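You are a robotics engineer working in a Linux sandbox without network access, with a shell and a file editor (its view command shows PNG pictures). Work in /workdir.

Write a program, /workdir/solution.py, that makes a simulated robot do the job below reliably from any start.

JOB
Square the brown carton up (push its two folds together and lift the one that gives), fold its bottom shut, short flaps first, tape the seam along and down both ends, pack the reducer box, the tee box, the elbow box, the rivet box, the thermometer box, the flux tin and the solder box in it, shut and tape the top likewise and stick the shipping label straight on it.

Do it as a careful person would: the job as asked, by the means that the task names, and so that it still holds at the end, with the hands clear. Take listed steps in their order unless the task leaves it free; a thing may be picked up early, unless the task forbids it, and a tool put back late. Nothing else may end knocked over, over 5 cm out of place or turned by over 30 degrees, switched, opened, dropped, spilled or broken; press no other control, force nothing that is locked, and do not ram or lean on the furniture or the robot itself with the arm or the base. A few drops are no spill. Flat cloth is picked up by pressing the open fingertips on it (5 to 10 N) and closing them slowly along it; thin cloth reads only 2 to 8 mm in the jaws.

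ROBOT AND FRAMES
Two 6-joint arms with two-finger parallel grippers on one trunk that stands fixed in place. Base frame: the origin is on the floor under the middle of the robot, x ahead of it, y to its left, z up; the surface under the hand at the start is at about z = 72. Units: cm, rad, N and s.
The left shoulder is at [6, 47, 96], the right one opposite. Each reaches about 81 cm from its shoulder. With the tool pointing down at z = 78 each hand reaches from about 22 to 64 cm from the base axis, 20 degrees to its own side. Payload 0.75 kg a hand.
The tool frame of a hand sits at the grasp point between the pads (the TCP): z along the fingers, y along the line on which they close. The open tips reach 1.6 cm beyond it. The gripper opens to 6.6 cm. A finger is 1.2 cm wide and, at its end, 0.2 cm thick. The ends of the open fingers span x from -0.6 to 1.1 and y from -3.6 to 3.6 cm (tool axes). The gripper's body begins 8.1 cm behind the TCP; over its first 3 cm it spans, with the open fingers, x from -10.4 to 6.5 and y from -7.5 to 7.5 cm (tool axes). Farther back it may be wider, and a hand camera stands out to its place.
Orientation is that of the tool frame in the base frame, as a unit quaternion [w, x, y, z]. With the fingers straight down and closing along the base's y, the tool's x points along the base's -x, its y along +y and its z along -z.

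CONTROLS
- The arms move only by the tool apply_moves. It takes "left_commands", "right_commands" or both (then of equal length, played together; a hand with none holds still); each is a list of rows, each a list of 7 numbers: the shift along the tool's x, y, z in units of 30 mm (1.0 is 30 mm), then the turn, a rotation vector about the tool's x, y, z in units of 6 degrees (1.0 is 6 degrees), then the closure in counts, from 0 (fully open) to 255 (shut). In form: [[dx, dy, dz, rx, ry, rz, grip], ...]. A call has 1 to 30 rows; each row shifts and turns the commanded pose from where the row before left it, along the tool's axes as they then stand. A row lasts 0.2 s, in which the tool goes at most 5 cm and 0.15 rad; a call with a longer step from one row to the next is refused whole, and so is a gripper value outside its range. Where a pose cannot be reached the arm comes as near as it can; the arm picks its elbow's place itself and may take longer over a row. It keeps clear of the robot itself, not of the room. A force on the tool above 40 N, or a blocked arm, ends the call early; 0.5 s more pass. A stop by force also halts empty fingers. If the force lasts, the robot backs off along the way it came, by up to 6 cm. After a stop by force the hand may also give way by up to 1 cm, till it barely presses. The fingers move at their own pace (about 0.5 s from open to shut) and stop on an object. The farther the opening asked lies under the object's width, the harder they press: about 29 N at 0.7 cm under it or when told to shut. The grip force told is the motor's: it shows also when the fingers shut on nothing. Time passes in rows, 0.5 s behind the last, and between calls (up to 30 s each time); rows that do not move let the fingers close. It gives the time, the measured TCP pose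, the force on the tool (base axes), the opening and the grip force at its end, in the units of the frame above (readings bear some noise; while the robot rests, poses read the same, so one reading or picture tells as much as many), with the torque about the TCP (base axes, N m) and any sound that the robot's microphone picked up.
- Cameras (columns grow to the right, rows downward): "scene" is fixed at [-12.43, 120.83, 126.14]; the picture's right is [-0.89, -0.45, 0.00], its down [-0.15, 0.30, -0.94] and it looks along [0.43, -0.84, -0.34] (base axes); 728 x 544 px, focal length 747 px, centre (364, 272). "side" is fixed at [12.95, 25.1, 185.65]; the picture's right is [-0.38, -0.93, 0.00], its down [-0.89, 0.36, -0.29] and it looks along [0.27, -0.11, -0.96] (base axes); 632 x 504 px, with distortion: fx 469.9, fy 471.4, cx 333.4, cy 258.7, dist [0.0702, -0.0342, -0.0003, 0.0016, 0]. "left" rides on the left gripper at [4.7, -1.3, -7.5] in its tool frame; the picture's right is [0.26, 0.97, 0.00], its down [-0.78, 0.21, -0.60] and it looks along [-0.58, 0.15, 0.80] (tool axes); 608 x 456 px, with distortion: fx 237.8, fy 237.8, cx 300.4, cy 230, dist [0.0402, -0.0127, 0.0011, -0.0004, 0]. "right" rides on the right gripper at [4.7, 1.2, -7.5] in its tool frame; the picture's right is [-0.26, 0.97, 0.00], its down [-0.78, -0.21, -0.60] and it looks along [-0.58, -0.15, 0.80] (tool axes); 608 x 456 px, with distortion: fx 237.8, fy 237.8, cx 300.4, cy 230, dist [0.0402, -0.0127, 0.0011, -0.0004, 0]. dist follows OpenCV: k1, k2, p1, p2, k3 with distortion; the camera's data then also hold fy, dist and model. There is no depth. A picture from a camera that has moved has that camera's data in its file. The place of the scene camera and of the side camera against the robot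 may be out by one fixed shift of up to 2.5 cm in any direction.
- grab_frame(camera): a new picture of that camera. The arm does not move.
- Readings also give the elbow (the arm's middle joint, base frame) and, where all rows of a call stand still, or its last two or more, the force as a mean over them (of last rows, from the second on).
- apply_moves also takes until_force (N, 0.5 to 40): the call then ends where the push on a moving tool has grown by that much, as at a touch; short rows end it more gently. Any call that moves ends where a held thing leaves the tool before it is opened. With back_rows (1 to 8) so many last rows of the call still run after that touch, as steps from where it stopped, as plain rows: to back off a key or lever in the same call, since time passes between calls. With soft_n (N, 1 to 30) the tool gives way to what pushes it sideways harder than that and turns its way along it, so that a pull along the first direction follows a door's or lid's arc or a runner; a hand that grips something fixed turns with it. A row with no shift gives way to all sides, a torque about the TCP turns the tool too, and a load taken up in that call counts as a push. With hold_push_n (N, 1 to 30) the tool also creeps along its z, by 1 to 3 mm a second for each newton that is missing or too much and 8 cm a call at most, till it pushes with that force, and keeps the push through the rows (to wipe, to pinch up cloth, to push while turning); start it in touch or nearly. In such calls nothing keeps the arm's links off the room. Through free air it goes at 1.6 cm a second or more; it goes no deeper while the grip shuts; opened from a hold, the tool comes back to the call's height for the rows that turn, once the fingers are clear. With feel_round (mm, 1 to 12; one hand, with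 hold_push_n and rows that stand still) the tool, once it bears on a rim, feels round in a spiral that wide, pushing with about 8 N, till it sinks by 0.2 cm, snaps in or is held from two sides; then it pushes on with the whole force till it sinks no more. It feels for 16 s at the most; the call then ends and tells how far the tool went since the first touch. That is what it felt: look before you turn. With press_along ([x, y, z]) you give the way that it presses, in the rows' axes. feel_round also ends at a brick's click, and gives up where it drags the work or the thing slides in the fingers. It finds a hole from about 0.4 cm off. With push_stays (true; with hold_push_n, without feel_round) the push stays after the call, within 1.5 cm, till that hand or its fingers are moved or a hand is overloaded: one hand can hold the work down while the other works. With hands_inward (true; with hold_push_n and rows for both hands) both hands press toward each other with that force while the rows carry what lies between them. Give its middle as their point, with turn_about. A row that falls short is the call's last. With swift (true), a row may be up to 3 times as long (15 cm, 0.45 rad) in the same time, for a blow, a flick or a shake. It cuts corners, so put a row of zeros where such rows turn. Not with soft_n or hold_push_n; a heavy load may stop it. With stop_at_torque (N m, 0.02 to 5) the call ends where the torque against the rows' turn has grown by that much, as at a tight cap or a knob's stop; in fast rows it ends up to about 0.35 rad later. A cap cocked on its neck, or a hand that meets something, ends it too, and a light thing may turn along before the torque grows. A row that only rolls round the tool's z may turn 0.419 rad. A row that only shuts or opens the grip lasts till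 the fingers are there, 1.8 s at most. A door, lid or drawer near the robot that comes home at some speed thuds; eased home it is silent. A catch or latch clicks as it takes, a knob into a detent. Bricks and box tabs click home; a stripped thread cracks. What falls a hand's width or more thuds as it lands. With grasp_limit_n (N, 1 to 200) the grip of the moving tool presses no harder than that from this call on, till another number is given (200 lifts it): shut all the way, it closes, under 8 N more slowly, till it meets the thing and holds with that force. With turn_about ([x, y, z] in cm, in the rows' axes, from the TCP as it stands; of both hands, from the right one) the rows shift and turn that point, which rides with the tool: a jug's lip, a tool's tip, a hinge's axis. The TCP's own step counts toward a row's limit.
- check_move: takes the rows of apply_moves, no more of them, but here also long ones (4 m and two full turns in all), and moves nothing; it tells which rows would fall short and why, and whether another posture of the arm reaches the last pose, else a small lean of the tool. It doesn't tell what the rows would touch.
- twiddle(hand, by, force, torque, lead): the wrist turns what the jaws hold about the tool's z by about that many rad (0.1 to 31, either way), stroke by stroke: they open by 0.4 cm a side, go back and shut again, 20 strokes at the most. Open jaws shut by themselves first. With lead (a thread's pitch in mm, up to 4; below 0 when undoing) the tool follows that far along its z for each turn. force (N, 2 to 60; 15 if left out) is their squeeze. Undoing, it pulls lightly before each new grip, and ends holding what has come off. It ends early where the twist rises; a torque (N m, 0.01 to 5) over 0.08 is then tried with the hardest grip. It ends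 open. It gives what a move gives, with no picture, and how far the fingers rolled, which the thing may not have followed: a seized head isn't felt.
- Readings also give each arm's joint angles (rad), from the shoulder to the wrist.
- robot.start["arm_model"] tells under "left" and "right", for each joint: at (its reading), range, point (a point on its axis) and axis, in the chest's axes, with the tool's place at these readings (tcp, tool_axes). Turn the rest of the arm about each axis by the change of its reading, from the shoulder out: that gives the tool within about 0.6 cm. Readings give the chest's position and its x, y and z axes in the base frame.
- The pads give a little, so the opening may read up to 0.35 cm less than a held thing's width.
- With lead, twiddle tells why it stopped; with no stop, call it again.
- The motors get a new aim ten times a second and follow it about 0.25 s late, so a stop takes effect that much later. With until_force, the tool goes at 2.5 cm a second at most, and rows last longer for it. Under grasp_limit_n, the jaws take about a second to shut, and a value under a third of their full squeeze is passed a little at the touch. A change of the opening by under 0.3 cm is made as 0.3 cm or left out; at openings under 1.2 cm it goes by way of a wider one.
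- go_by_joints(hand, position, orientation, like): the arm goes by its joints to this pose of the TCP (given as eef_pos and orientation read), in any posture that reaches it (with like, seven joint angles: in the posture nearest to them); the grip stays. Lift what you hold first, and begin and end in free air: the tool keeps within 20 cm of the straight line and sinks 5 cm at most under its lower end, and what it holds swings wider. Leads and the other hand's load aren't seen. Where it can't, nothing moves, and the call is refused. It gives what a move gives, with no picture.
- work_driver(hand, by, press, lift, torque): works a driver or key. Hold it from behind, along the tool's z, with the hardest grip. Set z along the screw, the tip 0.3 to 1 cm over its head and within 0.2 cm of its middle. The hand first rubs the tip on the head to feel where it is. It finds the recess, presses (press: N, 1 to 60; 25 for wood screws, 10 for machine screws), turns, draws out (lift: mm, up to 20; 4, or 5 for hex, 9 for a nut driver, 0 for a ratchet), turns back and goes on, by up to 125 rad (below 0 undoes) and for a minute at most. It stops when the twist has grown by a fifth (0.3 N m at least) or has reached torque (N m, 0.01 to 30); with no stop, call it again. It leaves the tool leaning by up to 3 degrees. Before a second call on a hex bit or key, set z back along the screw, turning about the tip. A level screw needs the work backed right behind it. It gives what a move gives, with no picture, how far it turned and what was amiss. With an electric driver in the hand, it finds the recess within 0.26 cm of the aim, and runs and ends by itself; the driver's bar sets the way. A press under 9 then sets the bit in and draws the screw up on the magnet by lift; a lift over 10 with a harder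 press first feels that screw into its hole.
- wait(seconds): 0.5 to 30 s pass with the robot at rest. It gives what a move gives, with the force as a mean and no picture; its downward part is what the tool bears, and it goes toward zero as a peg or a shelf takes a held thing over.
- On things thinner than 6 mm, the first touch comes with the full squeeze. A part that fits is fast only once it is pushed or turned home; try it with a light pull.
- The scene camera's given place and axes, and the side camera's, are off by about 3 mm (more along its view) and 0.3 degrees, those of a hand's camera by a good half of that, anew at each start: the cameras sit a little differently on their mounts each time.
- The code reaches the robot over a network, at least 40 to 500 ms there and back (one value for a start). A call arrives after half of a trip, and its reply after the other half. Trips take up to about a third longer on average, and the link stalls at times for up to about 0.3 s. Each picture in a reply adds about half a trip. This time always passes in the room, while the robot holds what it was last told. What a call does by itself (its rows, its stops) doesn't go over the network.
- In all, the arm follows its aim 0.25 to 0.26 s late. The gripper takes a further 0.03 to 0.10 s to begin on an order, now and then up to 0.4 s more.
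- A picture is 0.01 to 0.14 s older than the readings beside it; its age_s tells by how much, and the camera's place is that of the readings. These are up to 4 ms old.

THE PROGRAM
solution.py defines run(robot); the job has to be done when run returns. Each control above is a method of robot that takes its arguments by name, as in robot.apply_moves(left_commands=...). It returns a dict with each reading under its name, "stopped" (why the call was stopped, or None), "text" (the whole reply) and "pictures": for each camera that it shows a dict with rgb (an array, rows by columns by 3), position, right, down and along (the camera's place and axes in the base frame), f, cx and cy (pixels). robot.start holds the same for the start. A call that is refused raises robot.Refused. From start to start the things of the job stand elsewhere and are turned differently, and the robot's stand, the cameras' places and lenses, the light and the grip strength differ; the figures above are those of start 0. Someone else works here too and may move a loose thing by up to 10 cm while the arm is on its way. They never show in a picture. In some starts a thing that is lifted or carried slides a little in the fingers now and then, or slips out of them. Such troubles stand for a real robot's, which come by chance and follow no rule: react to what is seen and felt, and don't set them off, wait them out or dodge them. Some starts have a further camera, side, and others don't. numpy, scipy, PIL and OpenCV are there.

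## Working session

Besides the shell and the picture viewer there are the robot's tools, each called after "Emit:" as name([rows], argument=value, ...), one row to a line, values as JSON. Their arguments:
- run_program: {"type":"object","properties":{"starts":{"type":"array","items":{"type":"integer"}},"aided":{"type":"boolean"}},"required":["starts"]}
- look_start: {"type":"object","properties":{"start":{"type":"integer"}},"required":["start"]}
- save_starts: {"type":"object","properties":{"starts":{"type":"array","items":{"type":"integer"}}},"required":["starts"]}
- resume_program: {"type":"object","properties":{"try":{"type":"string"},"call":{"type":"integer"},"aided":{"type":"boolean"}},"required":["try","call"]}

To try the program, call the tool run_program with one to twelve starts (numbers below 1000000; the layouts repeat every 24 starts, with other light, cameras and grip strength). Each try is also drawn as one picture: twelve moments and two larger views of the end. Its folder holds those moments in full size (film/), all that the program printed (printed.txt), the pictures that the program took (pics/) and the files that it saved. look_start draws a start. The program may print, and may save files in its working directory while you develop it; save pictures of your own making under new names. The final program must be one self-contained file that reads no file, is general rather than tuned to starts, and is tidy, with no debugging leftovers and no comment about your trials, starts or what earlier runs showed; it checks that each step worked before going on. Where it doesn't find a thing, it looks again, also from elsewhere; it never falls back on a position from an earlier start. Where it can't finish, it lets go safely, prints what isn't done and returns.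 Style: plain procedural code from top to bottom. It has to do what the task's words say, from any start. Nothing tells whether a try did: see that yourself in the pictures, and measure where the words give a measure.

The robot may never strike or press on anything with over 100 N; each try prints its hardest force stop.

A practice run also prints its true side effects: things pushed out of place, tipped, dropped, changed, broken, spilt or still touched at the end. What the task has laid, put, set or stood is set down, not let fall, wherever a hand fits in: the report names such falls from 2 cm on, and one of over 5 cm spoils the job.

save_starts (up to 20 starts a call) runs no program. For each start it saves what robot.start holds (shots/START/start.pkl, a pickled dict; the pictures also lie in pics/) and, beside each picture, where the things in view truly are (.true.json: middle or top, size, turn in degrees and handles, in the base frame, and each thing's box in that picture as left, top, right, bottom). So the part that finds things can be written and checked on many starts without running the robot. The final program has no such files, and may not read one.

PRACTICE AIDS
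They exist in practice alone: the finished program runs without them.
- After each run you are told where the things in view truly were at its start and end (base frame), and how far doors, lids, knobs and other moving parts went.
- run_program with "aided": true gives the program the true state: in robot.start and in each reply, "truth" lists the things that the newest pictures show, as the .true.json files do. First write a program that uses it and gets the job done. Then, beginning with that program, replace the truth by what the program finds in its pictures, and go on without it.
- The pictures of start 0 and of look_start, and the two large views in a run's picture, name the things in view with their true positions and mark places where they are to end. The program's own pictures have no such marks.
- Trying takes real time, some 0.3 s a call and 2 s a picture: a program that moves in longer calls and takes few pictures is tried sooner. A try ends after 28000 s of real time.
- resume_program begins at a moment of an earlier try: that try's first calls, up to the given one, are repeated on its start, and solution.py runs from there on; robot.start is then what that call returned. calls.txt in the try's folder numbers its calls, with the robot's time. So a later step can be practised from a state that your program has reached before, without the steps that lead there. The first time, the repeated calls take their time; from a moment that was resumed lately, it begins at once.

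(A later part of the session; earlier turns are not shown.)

```bash
cd /workdir; ls dev dev/src; wc -l dev/src/*.py
```

```text
dev:
build.py
cal0.py
cal1.py
crop.py
devtools.py
dry.py
dry2.py
drystubs.py
e1.py
e10.py
e11.py
e12.py
e13.py
e14.py
e15.py
e16.py
e17.py
e18.py
e19.py
e2.py
e20.py
e21.py
e22.py
e23.py
e24.py
e25.py
e26.py
e27.py
e28.py
e29.py
e3.py
e30.py
e31.py
e32.py
e33.py
e34.py
e35.py
e36.py
e37.py
e38.py
e39.py
e4.py
e40.py
e5.py
e6.py
e7.py
e8.py
e9.py
ed.py
env.py
exp1.py
exp2.py
exp3.py
feas.py
feas2.py
g1.py
guns.pkl
itemtest.py
l.sh
last.sh
layouts.pkl
lib0.py
lib1.py
m.sh
map.py
mont.py
near.py
packtest.py
s.sh
src
src_070
src_071
t.sh
v.py
v.sh
vis0.py

dev/src:
10_geometry.py
20_arm.py
30_motion.py
40_vision.py
50_survey.py
55_things.py
60_table.py
70_carton.py
80_tape.py
85_pack.py
90_label.py
95_run.py
   123 dev/src/10_geometry.py
    82 dev/src/20_arm.py
   282 dev/src/30_motion.py
   206 dev/src/40_vision.py
   193 dev/src/50_survey.py
   162 dev/src/55_things.py
   149 dev/src/60_table.py
   441 dev/src/70_carton.py
   247 dev/src/80_tape.py
   144 dev/src/85_pack.py
    89 dev/src/90_label.py
    72 dev/src/95_run.py
  2190 total
```

```bash
cd /workdir/dev; cat src/80_tape.py
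```

```text
# ---------------------------------------------------------------- taping

Grip = namedtuple("Grip", "p R")  # the place and axes of the tape gun in the tool's axes
GRIP_AT, GRIP_AXES = vec(-5.8, -1.8, -0.4), np.diag([1.0, -1, -1])
PLAIN_GRIP = Grip(-GRIP_AXES @ GRIP_AT, GRIP_AXES)
GUN_LOAD = [np.sort([GRIP_AXES @ (corner - GRIP_AT) for corner in part], 0) for part in GUN_PARTS]
HANDLE_HULL = (grid([-14.95, -2.15], [-2.45, -1.15], [-1.4, 1.4])[:, None]
               + [0.45 * unit(v) for v in grid(*[(-1, 0, 1)] * 3) if v.any()]).reshape(-1, 3)


def holding_gun(origin, axes, weight=4, force=NO_FORCE):
    """The right hand's aim that brings the gun to a pose, with a force at its roller."""
    R = axes @ S.grip.R.T
    p = origin - R @ S.grip.p
    torque = np.cross(origin + axes @ ROLLER - p, force)
    torque += 0.6 * R[:, 2] * (torque @ R[:, 2]) + np.cross(origin + axes[:, 0] - p, weight * Z)
    return Aim(p, R, 0, np.r_[force + weight * Z, torque / 100])


def rolled_over(pose, swing, share, up=0):
    """The gun on its way from its side onto its roller, which stays on the board so that the gun can't droop."""
    late = max(0, share - 0.12) / 0.88
    axes = turn(Z, pose[2] + swing * late) @ turn(Y, 40 * late) @ turn(X, 90 * share)
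    corner = axes @ (ROLLER - 2.9 * Z)
    origin = placed(ROLLER + 3 * min(1, late / 0.35) * Y, pose) - corner + (BOARD + 1.15 * norm(axes[2, :2]) + up) * Z
    aim = holding_gun(origin, axes, 4 if up else 2.5)
    return aim._replace(push=aim.push * (1, 1, 1, 0, 0, 0))


def at_roller(x, z, pitch, forward=0, upward=0, y=0):
    """The gun's roller at a place along the seam, with its handle raised by the pitch."""
    along = -X * cos(pitch) - Z * sin(pitch)
    axes = np.column_stack([along, np.cross(Y, along), Y])
    return on_carton(holding_gun(vec(x, y, z) - axes @ ROLLER, axes, force=vec(forward, 0, upward)))


def roller_place():
    hand = measured("right")
    return in_carton(hand.p + hand.R @ (S.grip.p + S.grip.R @ ROLLER))


def see_grip():
    """Finds from the outline of its red handle how the gun sits in the fingers."""
    view, hand = look("right"), measured("right")
    red = np.clip((-0.04 - view.green) / 0.1, 0, 1) * (view.light > 3) - 0.5

    def grip(x):
        R = turn(Y, x[0]) @ turn(Z, x[1]) @ GRIP_AXES
        return Grip(vec(x[2], 0, x[3]) - R @ GRIP_AT, R)

    def handle(x):
        return silhouette(view, hand.p + (grip(x).p + HANDLE_HULL @ grip(x).R.T) @ hand.R.T)

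    x = climb(lambda x: (handle(x) * red).sum() - 20 * norm(x / vec(20, 2, 1, 1)) ** 2, np.zeros(4), vec(-6, 2, 0.6, 0.6))
    check(np.average(red, weights=handle(x)) > 0.25, "the tape gun is not in the hand")
    S.grip = grip(x * vec(0.6, 0.7, 1.4, 0))  # the outline overstates the turns and understates the slide
    compare_grip(x)  #D


def across_seam(view, image, places, reach):
    """The image along lines across the seam, in steps of 1 mm; each place is an x and a z in the carton's axes."""
    top = on_carton(Aim(0 * Z, np.eye(3)))
    points = np.array([vec(x, 0, z) + np.outer(span(reach, 0.1), Y) for x, z in places])
    return np.nan_to_num(sample(image, project(view, top.p + points @ top.R.T)))


def see_roller_on_seam():
    """Sights along the seam with the left hand's camera, and corrects the roller's place across it."""
    view, roller = look("left"), roller_place()
    light = np.median(across_seam(view, view.light, [(x, CARD) for x in np.arange(-6, 0, 0.4)], 2.4), 0)
    seam = span(2, 0.1)[np.argmax(np.minimum(light[:-8], light[8:]) - light[4:-4])]
    warmth = np.percentile(across_seam(view, view.warmth, [(roller[0] + 1, roller[2] + dz) for dz in span(1, 0.2)], 9), 65, 0)
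    contrast = np.convolve(warmth, np.r_[[-0.1] * 5, [0] * 3, [1 / 45] * 45, [0] * 3, [-0.1] * 5], "valid")
    off = span(6, 0.1)[contrast.argmax()] - seam
    note("   sight seam", round(seam, 1), "off", round(off, 1), "model", roller, "contrast", round(contrast.max(), 2))  #D
    check(contrast.max() > 0.3, "the tape gun's roller is not over the seam")
    S.grip = S.grip._replace(p=S.grip.p + (off - roller[1]) * S.grip.R[:, 2])
    return off


def take_gun():
    """Takes the tape gun by its handle and stands it up."""
    def way(pose, swing):
        grasp = rolled_over(pose, swing, 0)
        grasp = Aim(grasp.p, turn(heading(pose[2]), 11) @ grasp.R, 5.5)
        return ([backed(grasp, 10), backed(grasp, 4), grasp] + [rolled_over(pose, swing, share) for share in np.linspace(0.15, 0.85, 7)]
                + [rolled_over(pose, swing, 1, up) for up in (3, 10)] + [at_roller(-21, 3, 85)])

    def merit(pose, swing):
        aims = way(pose, swing) + [at_roller(-13.5, -3, 100), at_roller(11, 1.3, 85), at_roller(13.5, -3, 30)]
        blocks = blocks_of(["label feeder"]) + carton_blocks(S.carton, S.flaps)
        free = room(hand_points("right", 2.2, GUN_LOAD), aims[3:-4], blocks).min()
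        return min(ease("right", aims), 0.15) + 0.1 * min(free, 2) - 0.001 * abs(swing + 30)

    S.grip = PLAIN_GRIP
    if S.failures:
        seen = find_gun(overview(), (S.things["tape board"] + S.carton) / 2, 40)
        check(seen is not None, "the tape gun is not to be seen")
        S.things["tape gun"] = seen
    for _ in range(3):
        pose = S.things["tape gun"]
        swing = max(range(-50, 11, 10), key=lambda swing: merit(pose, swing))
        note("   swing", swing, round(merit(pose, swing), 2))  #D
        travel("right", *way(pose, swing), at_roller(-13.5, -3, 100), at_roller(11, 1.3, 85), at_roller(13.5, -3, 30))
        seen = find_gun(overview() + [look("right")], pose, 14)
        check(seen is not None, "the tape gun is not to be seen")
        S.things["tape gun"] = seen
        compare_gun(seen)  #D
        if norm((seen - pose) * vec(1, 1, 0.2)) < 1.5:
            break
    aims = way(seen, swing)
    move(free=True, right=aims[1])
    move(step=1.5, right=aims[2])
    settle("right")
    set_fingers("right", 0)
    check(1.7 < opening_of("right") < 2.6, "the fingers have missed the tape gun's handle")
    S.arm["right"].load, S.arm["right"].put_back = GUN_LOAD, partial(put_gun_back, S.things.pop("tape gun"), swing)
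    move(step=2, spin=0.1, right=aims[3:-1])
    move(step=3, spin=0.1, right=aims[-1])


def put_gun_back(pose, swing):
    x, _, z = roller_place()
    if z < 8:
        aside = shifted(aimed("right"), 2.5 * np.sign(x) * (z < 0) * heading(S.carton[2]))
        move(step=1.5, right=[aside, shifted(aside, (9 - z) * Z)])
    move(step=3, spin=0.1, right=[at_roller(x, 10, 85), at_roller(-21, 10, 85)])
    see_grip()
    move(step=3, spin=0.1, right=[rolled_over(pose, swing, 1, 12), rolled_over(pose, swing, 0.85, 3)])
    move(step=2, spin=0.1, right=[rolled_over(pose, swing, share) for share in np.linspace(0.85, 0.13, 7)])
    move(rest=3, right=Aim(*aimed("right")[:2], 4.5))
    S.arm["right"].load, S.arm["right"].put_back, S.things["tape gun"] = [], None, pose
    move(right=backed(aimed("right"), 12))


def on_both_flaps(height, force=0):
    return on_carton(tips_at(vec(7.5, 0, height), leaning(180, 25), OPEN, -force * Z))


def beside_seam(height, force=0):
    return on_carton(corner_at(vec(-3, -5.8, height), leaning(120, 30), 3, -force * Z))


def roll(loose, *way, step=0.5, rest=0):
    """Takes the roller along a way; `loose` marks the axes in which nothing holds it, so that its error is corrected."""
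    dx, dy, dz = S.lead
    move(step=step, rest=rest, right=[at_roller(x + dx, z + dz, *more, y=dy) for x, z, *more in way])
    place = roller_place()
    S.lead = S.lead + 0.8 * np.clip(vec(way[-1][0], 0, way[-1][1]) - place, -1.5, 1.5) * loose
    note("   roller", way[-1], place, "lead", S.lead); true_roller()  #D
    return place


def press_tape_on(x, z, pitch, forces):
    """Presses the roller on an end wall, harder and harder, till the tape is heard to take."""
    S.heard.clear()
    for force in forces:
        for height in (z, z + 1.2):
            if "rip" not in S.heard:
                roll(Y, (x, height, pitch, force), rest=1)


def start_tape():
    """Starts the tape on the far end wall and brings it up over the edge."""
    S.lead = np.zeros(3)
    roll(X + Y + Z, (-15.5, 2.5, 100), step=2)
    see_grip()
    see_roller_on_seam()
    roll(Y + Z, (-15.5, 2.5, 100), (-15.5, -3, 100), step=1.5)
    S.heard.clear()
    roll(Y + Z, (-13.5, -3, 100), (-13.5, -3, 100, 7), rest=2)
    if "rip" not in S.heard:
        press_tape_on(-13.5, -3, 100, (8.5, 10))
    roll(Y + Z, (-13.5, -1.5, 100, 7))
    roll(Y + Z, (-13.5, 0, 100, 7))
    place = roll(Y + Z, (-13.3, 1, 97, 5), (-12.6, 1.9, 92, 2))
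    for _ in range(3):
        if place[2] < 1.5:
            place = roll(Y + Z, (-12.6, 1.9, 92, 2))
    see_grip()
    for _ in range(4):
        place = roll(X + Y + Z, (-11.8, 2.5, 87))
        if abs(see_roller_on_seam()) < 0.6 and abs(place[0] + 11.8) < 0.6:
            break


def finish_tape():
    """Takes the tape down the near end wall and cuts it."""
    roll(Y, (11.3, 1.35, 65, 2, -12))
    S.lead[0] = 0
    roll(Y, (13, 1.2, 48, 2, -6), (14, 0.3, 40, 0, -3), (13.8, -0.8, 34, 0, -2))
    roll(Y + Z, (13.5, -1.5, 30, -6, -1))
    press_tape_on(13.5, -2, 30, (-8, -10, -12, -14))
    S.heard.clear()
    for pitch in (36, 44, 52):
        if "snap" not in S.heard:
            roll(Y, (13.5, -3, pitch, -6))
    roll(Y, (16, -3, 60), (16, 5, 85), (15, 10, 85), step=1.5)


def run_tape():
    """Holds the long flaps shut with the left hand and runs the gun along the seam."""
    travel("left", on_both_flaps(8), on_both_flaps(0), beside_seam(3))
    confirm_carton()
    move(free=True, left=on_both_flaps(7))
    move(step=1, left=[on_both_flaps(5.3), on_both_flaps(3, 8), on_both_flaps(0.7, 16), on_both_flaps(0.6, 20)])
    check(tips_of("left")[2] < 1.5, "the long flaps do not close")
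    see_carton(90, 90, 90, 90)
    start_tape()
    S.heard.clear()
    roll(Y, (-11.3, 1.35, 85, 1, -13))
    for x in (-7, -3):
        roll(X + Y, (x, 1.35, 85, 2, -13), step=0.7)
    check("rip" in S.heard and "snap" not in S.heard, "the tape does not run off the roll")
    move(step=1.5, left=[on_both_flaps(0.6), on_both_flaps(5), on_carton(tips_at(vec(9, -11, 5), leaning(150, 25)))])
    for x in (3, 9.5):
        roll(X + Y, (x, 1.35, 85, 2, -13), step=1)
    move(step=2.5, free=True, left=beside_seam(4))
    move(step=1, left=[beside_seam(0.2), beside_seam(0.2, 15)])
    finish_tape()
    move(left=[beside_seam(0.2), beside_seam(5), shifted(beside_seam(5), vec(0, 22, 8))])


def seam_is_taped():
    """Whether each hand's camera sees tape on its half of the seam and down its end wall."""
    travel("right", on_carton(Aim(vec(-22, 7, 2), leaning(-35, 20), OPEN)))
    travel("left", on_carton(Aim(vec(22, -7, 4), leaning(145, 20), OPEN)))
    see_carton(88, 88, (42, 90), (42, 90))
    contrasts = []
    for hand in HANDS:
        places = [(x, CARD) for x in (0, 3.5, 7, 10.5)] + [(HALF_LENGTH + CARD, z) for z in (-1.5, -2.5)]
        view = look(hand)
        warmth = across_seam(view, view.warmth, np.multiply(places, (-MIRROR[hand], 1)), 6.5)
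        contrasts += list(np.median(warmth[:, 52:79], 1) - np.percentile(np.c_[warmth[:, :22], warmth[:, -22:]], 75, 1))
    note("   TAPE", np.round(100 * np.array(contrasts)))  #D
    if min(contrasts) > 0.2:
        S.flaps = [90] * 4
    return min(contrasts) > 0.2


def tape_seam():
    if not (S.failures and seam_is_taped()):
        take_gun()
        run_tape()
        S.arm["right"].put_back()
        check(seam_is_taped(), "the tape does not lie all along the seam and down both ends")
```

```bash
cd /workdir/dev; cat src/10_geometry.py src/20_arm.py src/30_motion.py
```

```text
"""Squares up a flat carton, tapes its bottom, packs it, tapes its top and labels it.

Lengths are in cm, forces in N, joint angles in rad and all other angles in degrees.
"""
import itertools
import re
from collections import namedtuple
from contextlib import suppress
from functools import partial
from types import SimpleNamespace

import cv2
import numpy as np
from scipy.optimize import minimize
from scipy.spatial.transform import Rotation


class Trouble(Exception):
    """A step has not done what it should."""


S = SimpleNamespace()  # the robot and all that is known about it and the table
HANDS = ("left", "right")
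TABLE = 72.0
X, Y, Z = np.eye(3)
CORNERS = np.array(list(itertools.product((-1.0, 1.0), repeat=3)))


def check(condition, complaint):
    if not condition:
        raise Trouble(complaint)


# ---------------------------------------------------------------- geometry

def vec(*values):
    return np.array(values, float)


def norm(v):
    return float(np.linalg.norm(v))


def unit(v):
    return np.asarray(v, float) / norm(v)


def cos(degrees):
    return np.cos(np.radians(degrees))


def sin(degrees):
    return np.sin(np.radians(degrees))


def wrap(degrees, period=360):
    return (degrees + period / 2) % period - period / 2


def heading(azimuth):
    return vec(cos(azimuth), sin(azimuth), 0)


def azimuth_of(v):
    return float(np.degrees(np.arctan2(v[1], v[0])))


def rotation(rotvec):
    return Rotation.from_rotvec(rotvec).as_matrix()


def rotvec_of(R):
    return Rotation.from_matrix(R).as_rotvec()


def turn(axis, degrees):
    return rotation(np.radians(degrees) * axis)


def frame(z, y):
    """Axes with the given z, and with y as near as can be to the given y."""
    z = unit(z)
    y = unit(y - z * (y @ z))
    return np.column_stack([np.cross(y, z), y, z])


def grid(*axes):
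    return np.stack(np.meshgrid(*axes, indexing="ij"), -1).reshape(-1, len(axes))


def span(reach, step):
    """Evenly spaced values from -reach to reach, with 0 among them."""
    count = int(round(reach / step))
    return step * np.arange(-count, count + 1)


def placed(points, pose):
    """Points of a thing that stands at pose = (x, y, yaw)."""
    return np.asarray(points, float) @ turn(Z, pose[2]).T + vec(pose[0], pose[1], 0)


def gap_to_block(points, low, high):
    """Distances of points from a block with these corners; negative inside it."""
    beyond = np.maximum(np.asarray(low) - points, points - np.asarray(high))
    return np.linalg.norm(np.maximum(beyond, 0), axis=-1) + np.minimum(beyond.max(-1), 0)


def least_squares(residuals, x, middle, sigma, scale, rounds=3):
    """Robust Gauss-Newton fit of x, which beforehand is known to be middle +- sigma."""
    for _ in range(rounds):
        r = residuals(x)
        J = np.column_stack([(residuals(x + step) - r) * 1e3 for step in np.diag(sigma) * 1e-3])
        weighted = J.T / (1 + (r / scale) ** 2) / 4
        x = x - sigma * np.linalg.solve(weighted @ J + np.eye(len(x)), weighted @ r + (x - middle) / sigma)
    return x


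def climb(score, x, steps):
    """The x near the given one with the highest score."""
    for share in (1, -0.5):
        simplex = np.vstack([x, x + share * np.diag(steps)])
        x = minimize(lambda x: -score(x), x, method="Nelder-Mead", options=dict(initial_simplex=simplex, maxfev=150)).x
    return x

# ---------------------------------------------------------------- the arms

SHOULDER = {"left": vec(6, 47, 96), "right": vec(6, -47, 96)}
MIRROR = {"left": -1, "right": 1}
UPPER_ARM, FOREARM, HAND_LENGTH = np.hypot(30, 5.955), 30.0, 19.97
ELBOW_BEND = np.arctan2(5.955, 30)
LOWEST = vec(-3.054, -1.815, 0.035, -3.054, -1.8326, -3.054)
HIGHEST = vec(3.054, 1.2217, 3.1067, 3.054, 2.199, 3.054)
GIVE = np.radians(vec(0.78, 0.2, 0.17, 2, 0.33, 2.5))  # how far the joints yield per N m
OPEN = 6.6


def about_z(angle):
    c, s = np.cos(angle), np.sin(angle)
    return np.array([[c, -s, 0], [s, c, 0], [0, 0, 1]])


def about_y(angle):
    c, s = np.cos(angle), np.sin(angle)
    return np.array([[c, 0, s], [0, 1, 0], [-s, 0, c]])


def joints_in(reply, hand):
    return np.delete(np.array(reply[hand + "_joint angles"], float), 2)


def elbow_of(hand, q):
    return SHOULDER[hand] + UPPER_ARM * (about_z(MIRROR[hand] * q[0]) @ about_y(q[1] + ELBOW_BEND))[:, 2]


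def tool_pose(hand, q):
    m = MIRROR[hand]
    forearm = about_z(m * q[0]) @ about_y(q[1] + q[2])
    R = forearm @ about_z(m * q[3]) @ about_y(q[4]) @ about_z(m * q[5])
    return elbow_of(hand, q) + FOREARM * forearm[:, 2] + HAND_LENGTH * R[:, 2], R


def wrist_of(hand, p, R):
    """The middle of the wrist, from the shoulder."""
    return p - HAND_LENGTH * R[:, 2] - SHOULDER[hand]


def postures(hand, p, R):
    """The two sets of joint angles that bring the tool to a pose, or as near to it as the arm reaches."""
    m = MIRROR[hand]
    wrist = wrist_of(hand, p, R)
    d = min(norm(wrist), UPPER_ARM + FOREARM - 0.01)
    waist = np.arctan2(wrist[1], wrist[0])
    lean = np.arctan2(np.hypot(wrist[0], wrist[1]), wrist[2])
    upper = lean - np.arccos((UPPER_ARM ** 2 + d ** 2 - FOREARM ** 2) / (2 * UPPER_ARM * d))
    fore = lean + np.arccos((FOREARM ** 2 + d ** 2 - UPPER_ARM ** 2) / (2 * FOREARM * d))
    M = (about_z(waist) @ about_y(fore)).T @ R
    return [vec(m * waist, upper - ELBOW_BEND, fore - upper + ELBOW_BEND,
                m * np.arctan2(s * M[1, 2], s * M[0, 2]), s * np.arccos(np.clip(M[2, 2], -1, 1)),
                m * np.arctan2(s * M[2, 1], -s * M[2, 0])) for s in (1, -1)]


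def posture_near(hand, p, R, near):
    """The joint angles for a pose that follow on smoothly from those given."""
    choices = postures(hand, p, R)
    for q in choices:
        q[[3, 5]] += 2 * np.pi * np.round((near - q)[[3, 5]] / (2 * np.pi))
    return min(choices, key=lambda q: np.abs(q - near).sum())


def jacobian(hand, q):
    """Motion of the tool (m, rad) per rad of each joint."""
    p, R = tool_pose(hand, q)
    moved = [tool_pose(hand, q + step) for step in 1e-5 * np.eye(6)]
    return np.column_stack([np.r_[(p2 - p) / 100, rotvec_of(R2 @ R.T)] for p2, R2 in moved]) / 1e-5


DOWNWARD = np.diag([-1.0, 1, -1])
TO_JOINTS = {hand: np.linalg.inv(jacobian(hand, postures(hand, SHOULDER[hand] + vec(32, 0, -16), DOWNWARD)[0]))
             for hand in HANDS}


def joint_offsets(hand, error):
    """How far the joints are off their readings, from the tool's shift and turn in a middling pose."""
    return TO_JOINTS[hand] @ error[6:]


# ---------------------------------------------------------------- poses to aim at

Aim = namedtuple("Aim", "p R opening push", defaults=(None, np.zeros(6)))  # push: force (N) and torque (N m)
NO_FORCE = np.zeros(3)


def leaning(azimuth, tilt, roll=0):
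    """The tool leaning from straight down toward an azimuth; unrolled, its camera is on the trailing side."""
    return turn(Z, azimuth) @ turn(Y, -tilt) @ DOWNWARD @ turn(Z, roll)


def tips_at(point, R, opening=None, force=NO_FORCE):
    return Aim(point - 1.6 * R[:, 2], R, opening, np.r_[force, NO_FORCE])


def corner_at(point, R, opening=None, force=NO_FORCE):
    """Aims the fingertips' corners that lie away from the camera."""
    return tips_at(point + 0.6 * R[:, 0], R, opening, force)


def shifted(aim, shift):
    return Aim(aim.p + shift, aim.R, aim.opening)


def backed(aim, distance):
    return shifted(aim, -distance * aim.R[:, 2])


def measured(hand):
    return Aim(*tool_pose(hand, true_joints(hand)))


def aimed(hand):
    arm = S.arm[hand]
    return Aim(*tool_pose(hand, arm.q), arm.opening, arm.push)


def true_joints(hand):
    return joints_in(S.reply, hand) + joint_offsets(hand, S.errors[hand])


def opening_of(hand):
    return S.reply[hand + "_opening"]


# ---------------------------------------------------------------- keeping clear

HAND_PARTS = {hand: [((-2.5, -7.5, -10.7), (2.5, 7.5, -8.1)), ((-2.8, -3, -22), (2.8, 3, -10.5)),
                     ((-10.8, -2.4, -13.8), (-2.5, 2.4, -10.2)),
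                     ((4.2, 1.25 * m - 1.2, -9.4), (6.6, 1.25 * m + 1.2, -6.8))] for hand, m in MIRROR.items()}


def block_points(low, high):
    """Points along the edges of a block."""
    axes = [np.linspace(a, b, int((b - a) / 2) + 2) for a, b in zip(low, high)]
    points = grid(*axes)
    return points[((points == low) | (points == high)).sum(1) >= 2]


BODY_POINTS = {hand: np.vstack([block_points(*part) for part in parts]) for hand, parts in HAND_PARTS.items()}


def finger_points(opening):
    a, b, outer, s = grid([-1, 1], [-1, 1], [0, 1], [0, 1, 2, 3, 4, 5, 6, 8]).T
    stout = np.minimum(s, 6)
    return np.column_stack([a * (0.6 + 0.36 * stout), b * (opening / 2 + outer * (0.2 + 0.4 * stout)), 1.6 - s])


def hand_points(hand, opening, load=None):
    """Points on a hand and on the blocks that it carries, in the tool's axes."""
    load = S.arm[hand].load if load is None else load
    return np.vstack([finger_points(opening), BODY_POINTS[hand]] + [block_points(*part) for part in load])


def hand_blocks(hand, aim):
    wide = S.arm[hand].opening / 2
    fingers = [((-1.4, -wide - 1, -1.5), (1.4, wide + 1, 1.6)), ((-2.6, -wide - 2.4, -8), (2.6, wide + 2.4, -1.5))]
    return [(aim.p, aim.R, low, high) for low, high in HAND_PARTS[hand] + fingers + S.arm[hand].load]


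def gaps(points, blocks):
    """The distance of each point from the nearest block, given as origin, axes and two corners."""
    return np.min([gap_to_block((points - origin) @ R, low, high) for origin, R, low, high in blocks], 0)


def room(points, aims, blocks):
    """The least distance from the blocks of points that ride with the tool, at each of these poses."""
    return gaps(np.array([aim[0] + points @ aim[1].T for aim in aims]), blocks).min(1)


# ---------------------------------------------------------------- moving

Row = namedtuple("Row", "q opening push")


def adopt(hand):
    """Takes the pose in which the arm stands as the commanded one, as the robot does after a stop."""
    arm = S.arm[hand]
    arm.q, arm.sent = true_joints(hand), tool_pose(hand, joints_in(S.reply, hand))
    arm.push, arm.way, arm.bias = np.zeros((3, 6))


def as_read(hand, q):
    return np.clip(q - joint_offsets(hand, S.errors[hand]) - S.arm[hand].bias, LOWEST + 0.004, HIGHEST - 0.004)


def command(hand, row):
    """The robot's row for these joint angles, led by what friction, weight and the push take away."""
    arm = S.arm[hand]
    arm.way = np.clip(arm.way + (row.q - arm.q) / 0.002, -1, 1)
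    offsets = joint_offsets(hand, S.errors[hand])
    arm.q, arm.opening, arm.push = np.clip(row.q, LOWEST + offsets, HIGHEST + offsets), row.opening, row.push
    weight = norm(wrist_of(hand, *tool_pose(hand, row.q))[:2]) / 9.5
    lead = np.radians(vec(0.12, 0.15 + 0.09 * weight, 0.47, 0.2, 0.25, 0.12) * arm.way - vec(0, 0.1 * weight, 0, 0, 0, 0))
    if row.push.any():
        lead += GIVE * (jacobian(hand, row.q).T @ row.push)
    (p0, R0), (p, R) = arm.sent, tool_pose(hand, as_read(hand, row.q + lead))
    shift, spin = (p - p0) @ R0, rotvec_of(R0.T @ R)
    shift *= 4.95 / max(norm(shift), 4.95)
    spin *= 0.149 / max(norm(spin), 0.149)
    arm.sent = p0 + R0 @ shift, R0 @ rotation(spin)
    return [*map(float, shift / 3), *map(float, np.degrees(spin) / 6), float(np.clip(255 * (1 - row.opening / OPEN), 0, 255))]


def play(rows, free=False):
    """Plays each hand's rows. Where they end in free air, the arm's error there is learnt."""
    count = max(map(len, rows.values()))
    audit(rows)  #D
    for first in range(0, count, 30):
        commands = {hand + "_commands": [command(hand, own[min(i, len(own) - 1)]) for i in range(first, min(first + 30, count))]
                    for hand, own in rows.items()}
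        S.reply = S.robot.apply_moves(**commands)
        S.heard += re.findall(r"\w+", S.reply["text"].partition("heard:")[2].partition("\n")[0])
        report(rows)  #D
        for hand in HANDS:
            if S.reply["stopped"] or (hand in rows and hand + " hand out of reach" in S.reply["text"]):
                adopt(hand)
        check(not S.reply["stopped"], S.reply["stopped"])
    for hand in rows if free else ():
        S.arm[hand].bias += np.clip(true_joints(hand) - S.arm[hand].q, -0.03, 0.03) * vec(0.6, 0.6, 0.6, 0.2, 0.6, 0.2)


def straight_rows(hand, q, start, aim, count):
    spin = rotvec_of(start.R.T @ aim.R)
    rows = []
    for share in np.arange(1, count + 1) / count:
        q = posture_near(hand, start.p + share * (aim.p - start.p), start.R @ rotation(share * spin), q)
        rows.append(Row(q, start.opening if aim.opening is None else aim.opening, start.push + share * (aim.push - start.push)))
    return rows


def rows_needed(start, aim, step, spin=0.125):
    steps = norm(aim.p - start.p) / step, norm(rotvec_of(start.R.T @ aim.R)) / spin, norm(aim.push - start.push) / 3
    return int(max(steps) + 0.999) or 1


def move(step=4.0, spin=0.125, rest=0, free=False, **ways):
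    """Moves one hand or both, in step, along straight lines through their lists of aims."""
    ways = {hand: way if isinstance(way, list) else [way] for hand, way in ways.items()}
    rows = {hand: [Row(S.arm[hand].q, S.arm[hand].opening, S.arm[hand].push)] for hand in ways}
    for i in range(max(map(len, ways.values()))):
        legs = {hand: (Aim(*tool_pose(hand, rows[hand][-1].q), *rows[hand][-1][1:]), way[min(i, len(way) - 1)])
                for hand, way in ways.items()}
        count = max(rows_needed(*leg, step, spin) for leg in legs.values())
        for hand, leg in legs.items():
            rows[hand] += straight_rows(hand, rows[hand][-1].q, *leg, count)
    play({hand: own[1:] + own[-1:] * rest for hand, own in rows.items()}, free)


def set_fingers(hand, opening):
    arm = S.arm[hand]
    play({hand: [Row(arm.q, opening, arm.push)] * 4})


def settle(*hands):
    """Brings hands in free air closer to their aims."""
    for _ in range(2):
        astray = [hand for hand in hands if norm(measured(hand).p - aimed(hand).p) > 0.2]
        for hand in astray:
            lag = S.arm[hand].q - true_joints(hand)
            S.arm[hand].way = np.where(np.abs(lag) > 0.002, np.sign(lag), S.arm[hand].way)
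        if astray:
            play({hand: [Row(S.arm[hand].q, S.arm[hand].opening, S.arm[hand].push)] * 2 for hand in astray}, True)


def joint_paths(hand, aims):
    """For both postures of the wrist: the room (rad) to joint limits, stretched elbow and wrist, and the path."""
    paths = []
    for q in postures(hand, aims[0].p, aims[0].R):
        path = [q]
        for start, aim in zip(aims, aims[1:]):
            path += [row.q for row in straight_rows(hand, path[-1], start, aim, rows_needed(start, aim, 5, 0.25))]
        read = np.array(path) - joint_offsets(hand, S.errors[hand])
        margins = read - LOWEST, HIGHEST - read, read[:, 2] - ELBOW_BEND, np.abs(read[:, 4])
        paths.append((min(margin.min() for margin in margins), np.array(path)))
    return paths


def effort(hand, q):
    """How much it takes to get to these joint angles."""
    return np.abs(q - S.arm[hand].q).sum() + 3 * (q[4] * S.arm[hand].q[4] < 0)


def posture_for(hand, aims):
    """Joint angles for the first of the aims from which the arm can follow the others."""
    margin, path = max(joint_paths(hand, aims), key=lambda choice: min(choice[0], 0.25) - 0.005 * effort(hand, choice[1][0]))
    if margin < 0.12: note("   MARGIN", hand, round(margin, 2), path[0], path.min(0), path.max(0))  #D
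    return path[0]


def ease(hand, aims):
    """How much room (rad), up to what is ample, the joints have along these aims."""
    return min(0.4, max(margin for margin, _ in joint_paths(hand, aims)))


def joint_rows(hand, start, goal):
    poses = [Aim(*tool_pose(hand, q)) for q in np.linspace(start, goal, 11)]
    speed = max(max(norm(b.p - a.p) / 4.2, norm(rotvec_of(a.R.T @ b.R)) / 0.13) for a, b in zip(poses, poses[1:]))
    return list(np.linspace(start, goal, int(max(10 * speed, np.abs(goal - start).max() / 0.16)) + 2)[1:])


def detour(hand, q, shift):
    """Joint angles along a straight line from q."""
    start = Aim(*tool_pose(hand, q))
    return [q] + [row.q for row in straight_rows(hand, q, start, shifted(start, shift), int(norm(shift) / 4) + 1)]


def clear_route(hand, goal, opening):
    """A way out, across and in to these joint angles that keeps the hand clear of everything."""
    other = HANDS[hand == "left"]
    blocks = obstacles() + hand_blocks(other, aimed(other))
    points = hand_points(hand, max(opening, S.arm[hand].opening))
    aside = -MIRROR[hand] * Y
    shifts = [0 * Z, 6 * Z, 12 * Z, 6 * Z + 10 * aside, 19 * Z, 14 * Z + 18 * aside]
    wanted = min(3.0, room(points, [tool_pose(hand, q) for q in (S.arm[hand].q, goal)], blocks).min() - 0.2)
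    best = (-np.inf, [], [goal], [])
    for out, back in sorted(itertools.product(shifts, shifts), key=lambda pair: norm(pair[0]) + norm(pair[1])):
        leaving, coming = detour(hand, S.arm[hand].q, out), detour(hand, goal, back)[::-1]
        between = joint_rows(hand, leaving[-1], coming[0])
        read = np.array(leaving[1:] + coming[:-1]).reshape(-1, 6) - joint_offsets(hand, S.errors[hand])
        if (read < LOWEST - 0.1).any() or (read > HIGHEST + 0.1).any():
            continue
        ends = room(points, [tool_pose(hand, q) for q in leaving + coming], blocks).min() - wanted
        middle = room(points, [tool_pose(hand, q) for q in between], blocks)
        share = np.linspace(0, 1, len(middle))
        score = min(ends, (middle - np.minimum(3.0, wanted + 1.0 * len(middle) * np.minimum(share, 1 - share))).min())
        if score > best[0]:
            best = (score, leaving[1:] if out.any() else [], between, coming[1:] if back.any() else [])
        if score >= 0:
            break
    if best[0] < 0: note("   ROUTE", hand, round(best[0], 1), round(wanted, 1))  #D
    check(best[0] > -3, f"the {hand} hand finds no clear way")
    return best[1:]


def flip_wrist(hand, q):
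    """Goes by joints to the wrist's other posture, which rows cannot reach."""
    arm = S.arm[hand]
    read = as_read(hand, q)
    p, R = tool_pose(hand, read)
    S.reply = S.robot.go_by_joints(hand=hand, position=p.tolist(), like=np.insert(read, 2, 0).tolist(),
                                   orientation=np.roll(Rotation.from_matrix(R).as_quat(), 1).tolist())
    arm.q, arm.sent = q, (p, R)
    report([hand])  #D
    if S.reply["stopped"]:
        adopt(hand)
    check(not S.reply["stopped"], S.reply["stopped"])


def travel(hand, *aims, goal=None):
    """Takes a hand through free air to the first aim, in a posture that also suits the later ones."""
    goal = posture_for(hand, aims) if goal is None else goal
    opening = S.arm[hand].opening if aims[0].opening is None else aims[0].opening
    leaving, between, coming = clear_route(hand, goal, opening)
    rows = [Row(q, S.arm[hand].opening, aims[0].push) for q in leaving]
    if goal[4] * S.arm[hand].q[4] < 0:
        if rows:
            play({hand: rows})
        flip_wrist(hand, between[-1])
        rows, between = [], between[-1:]
    play({hand: rows + [Row(q, opening, aims[0].push) for q in between + coming]}, True)
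```

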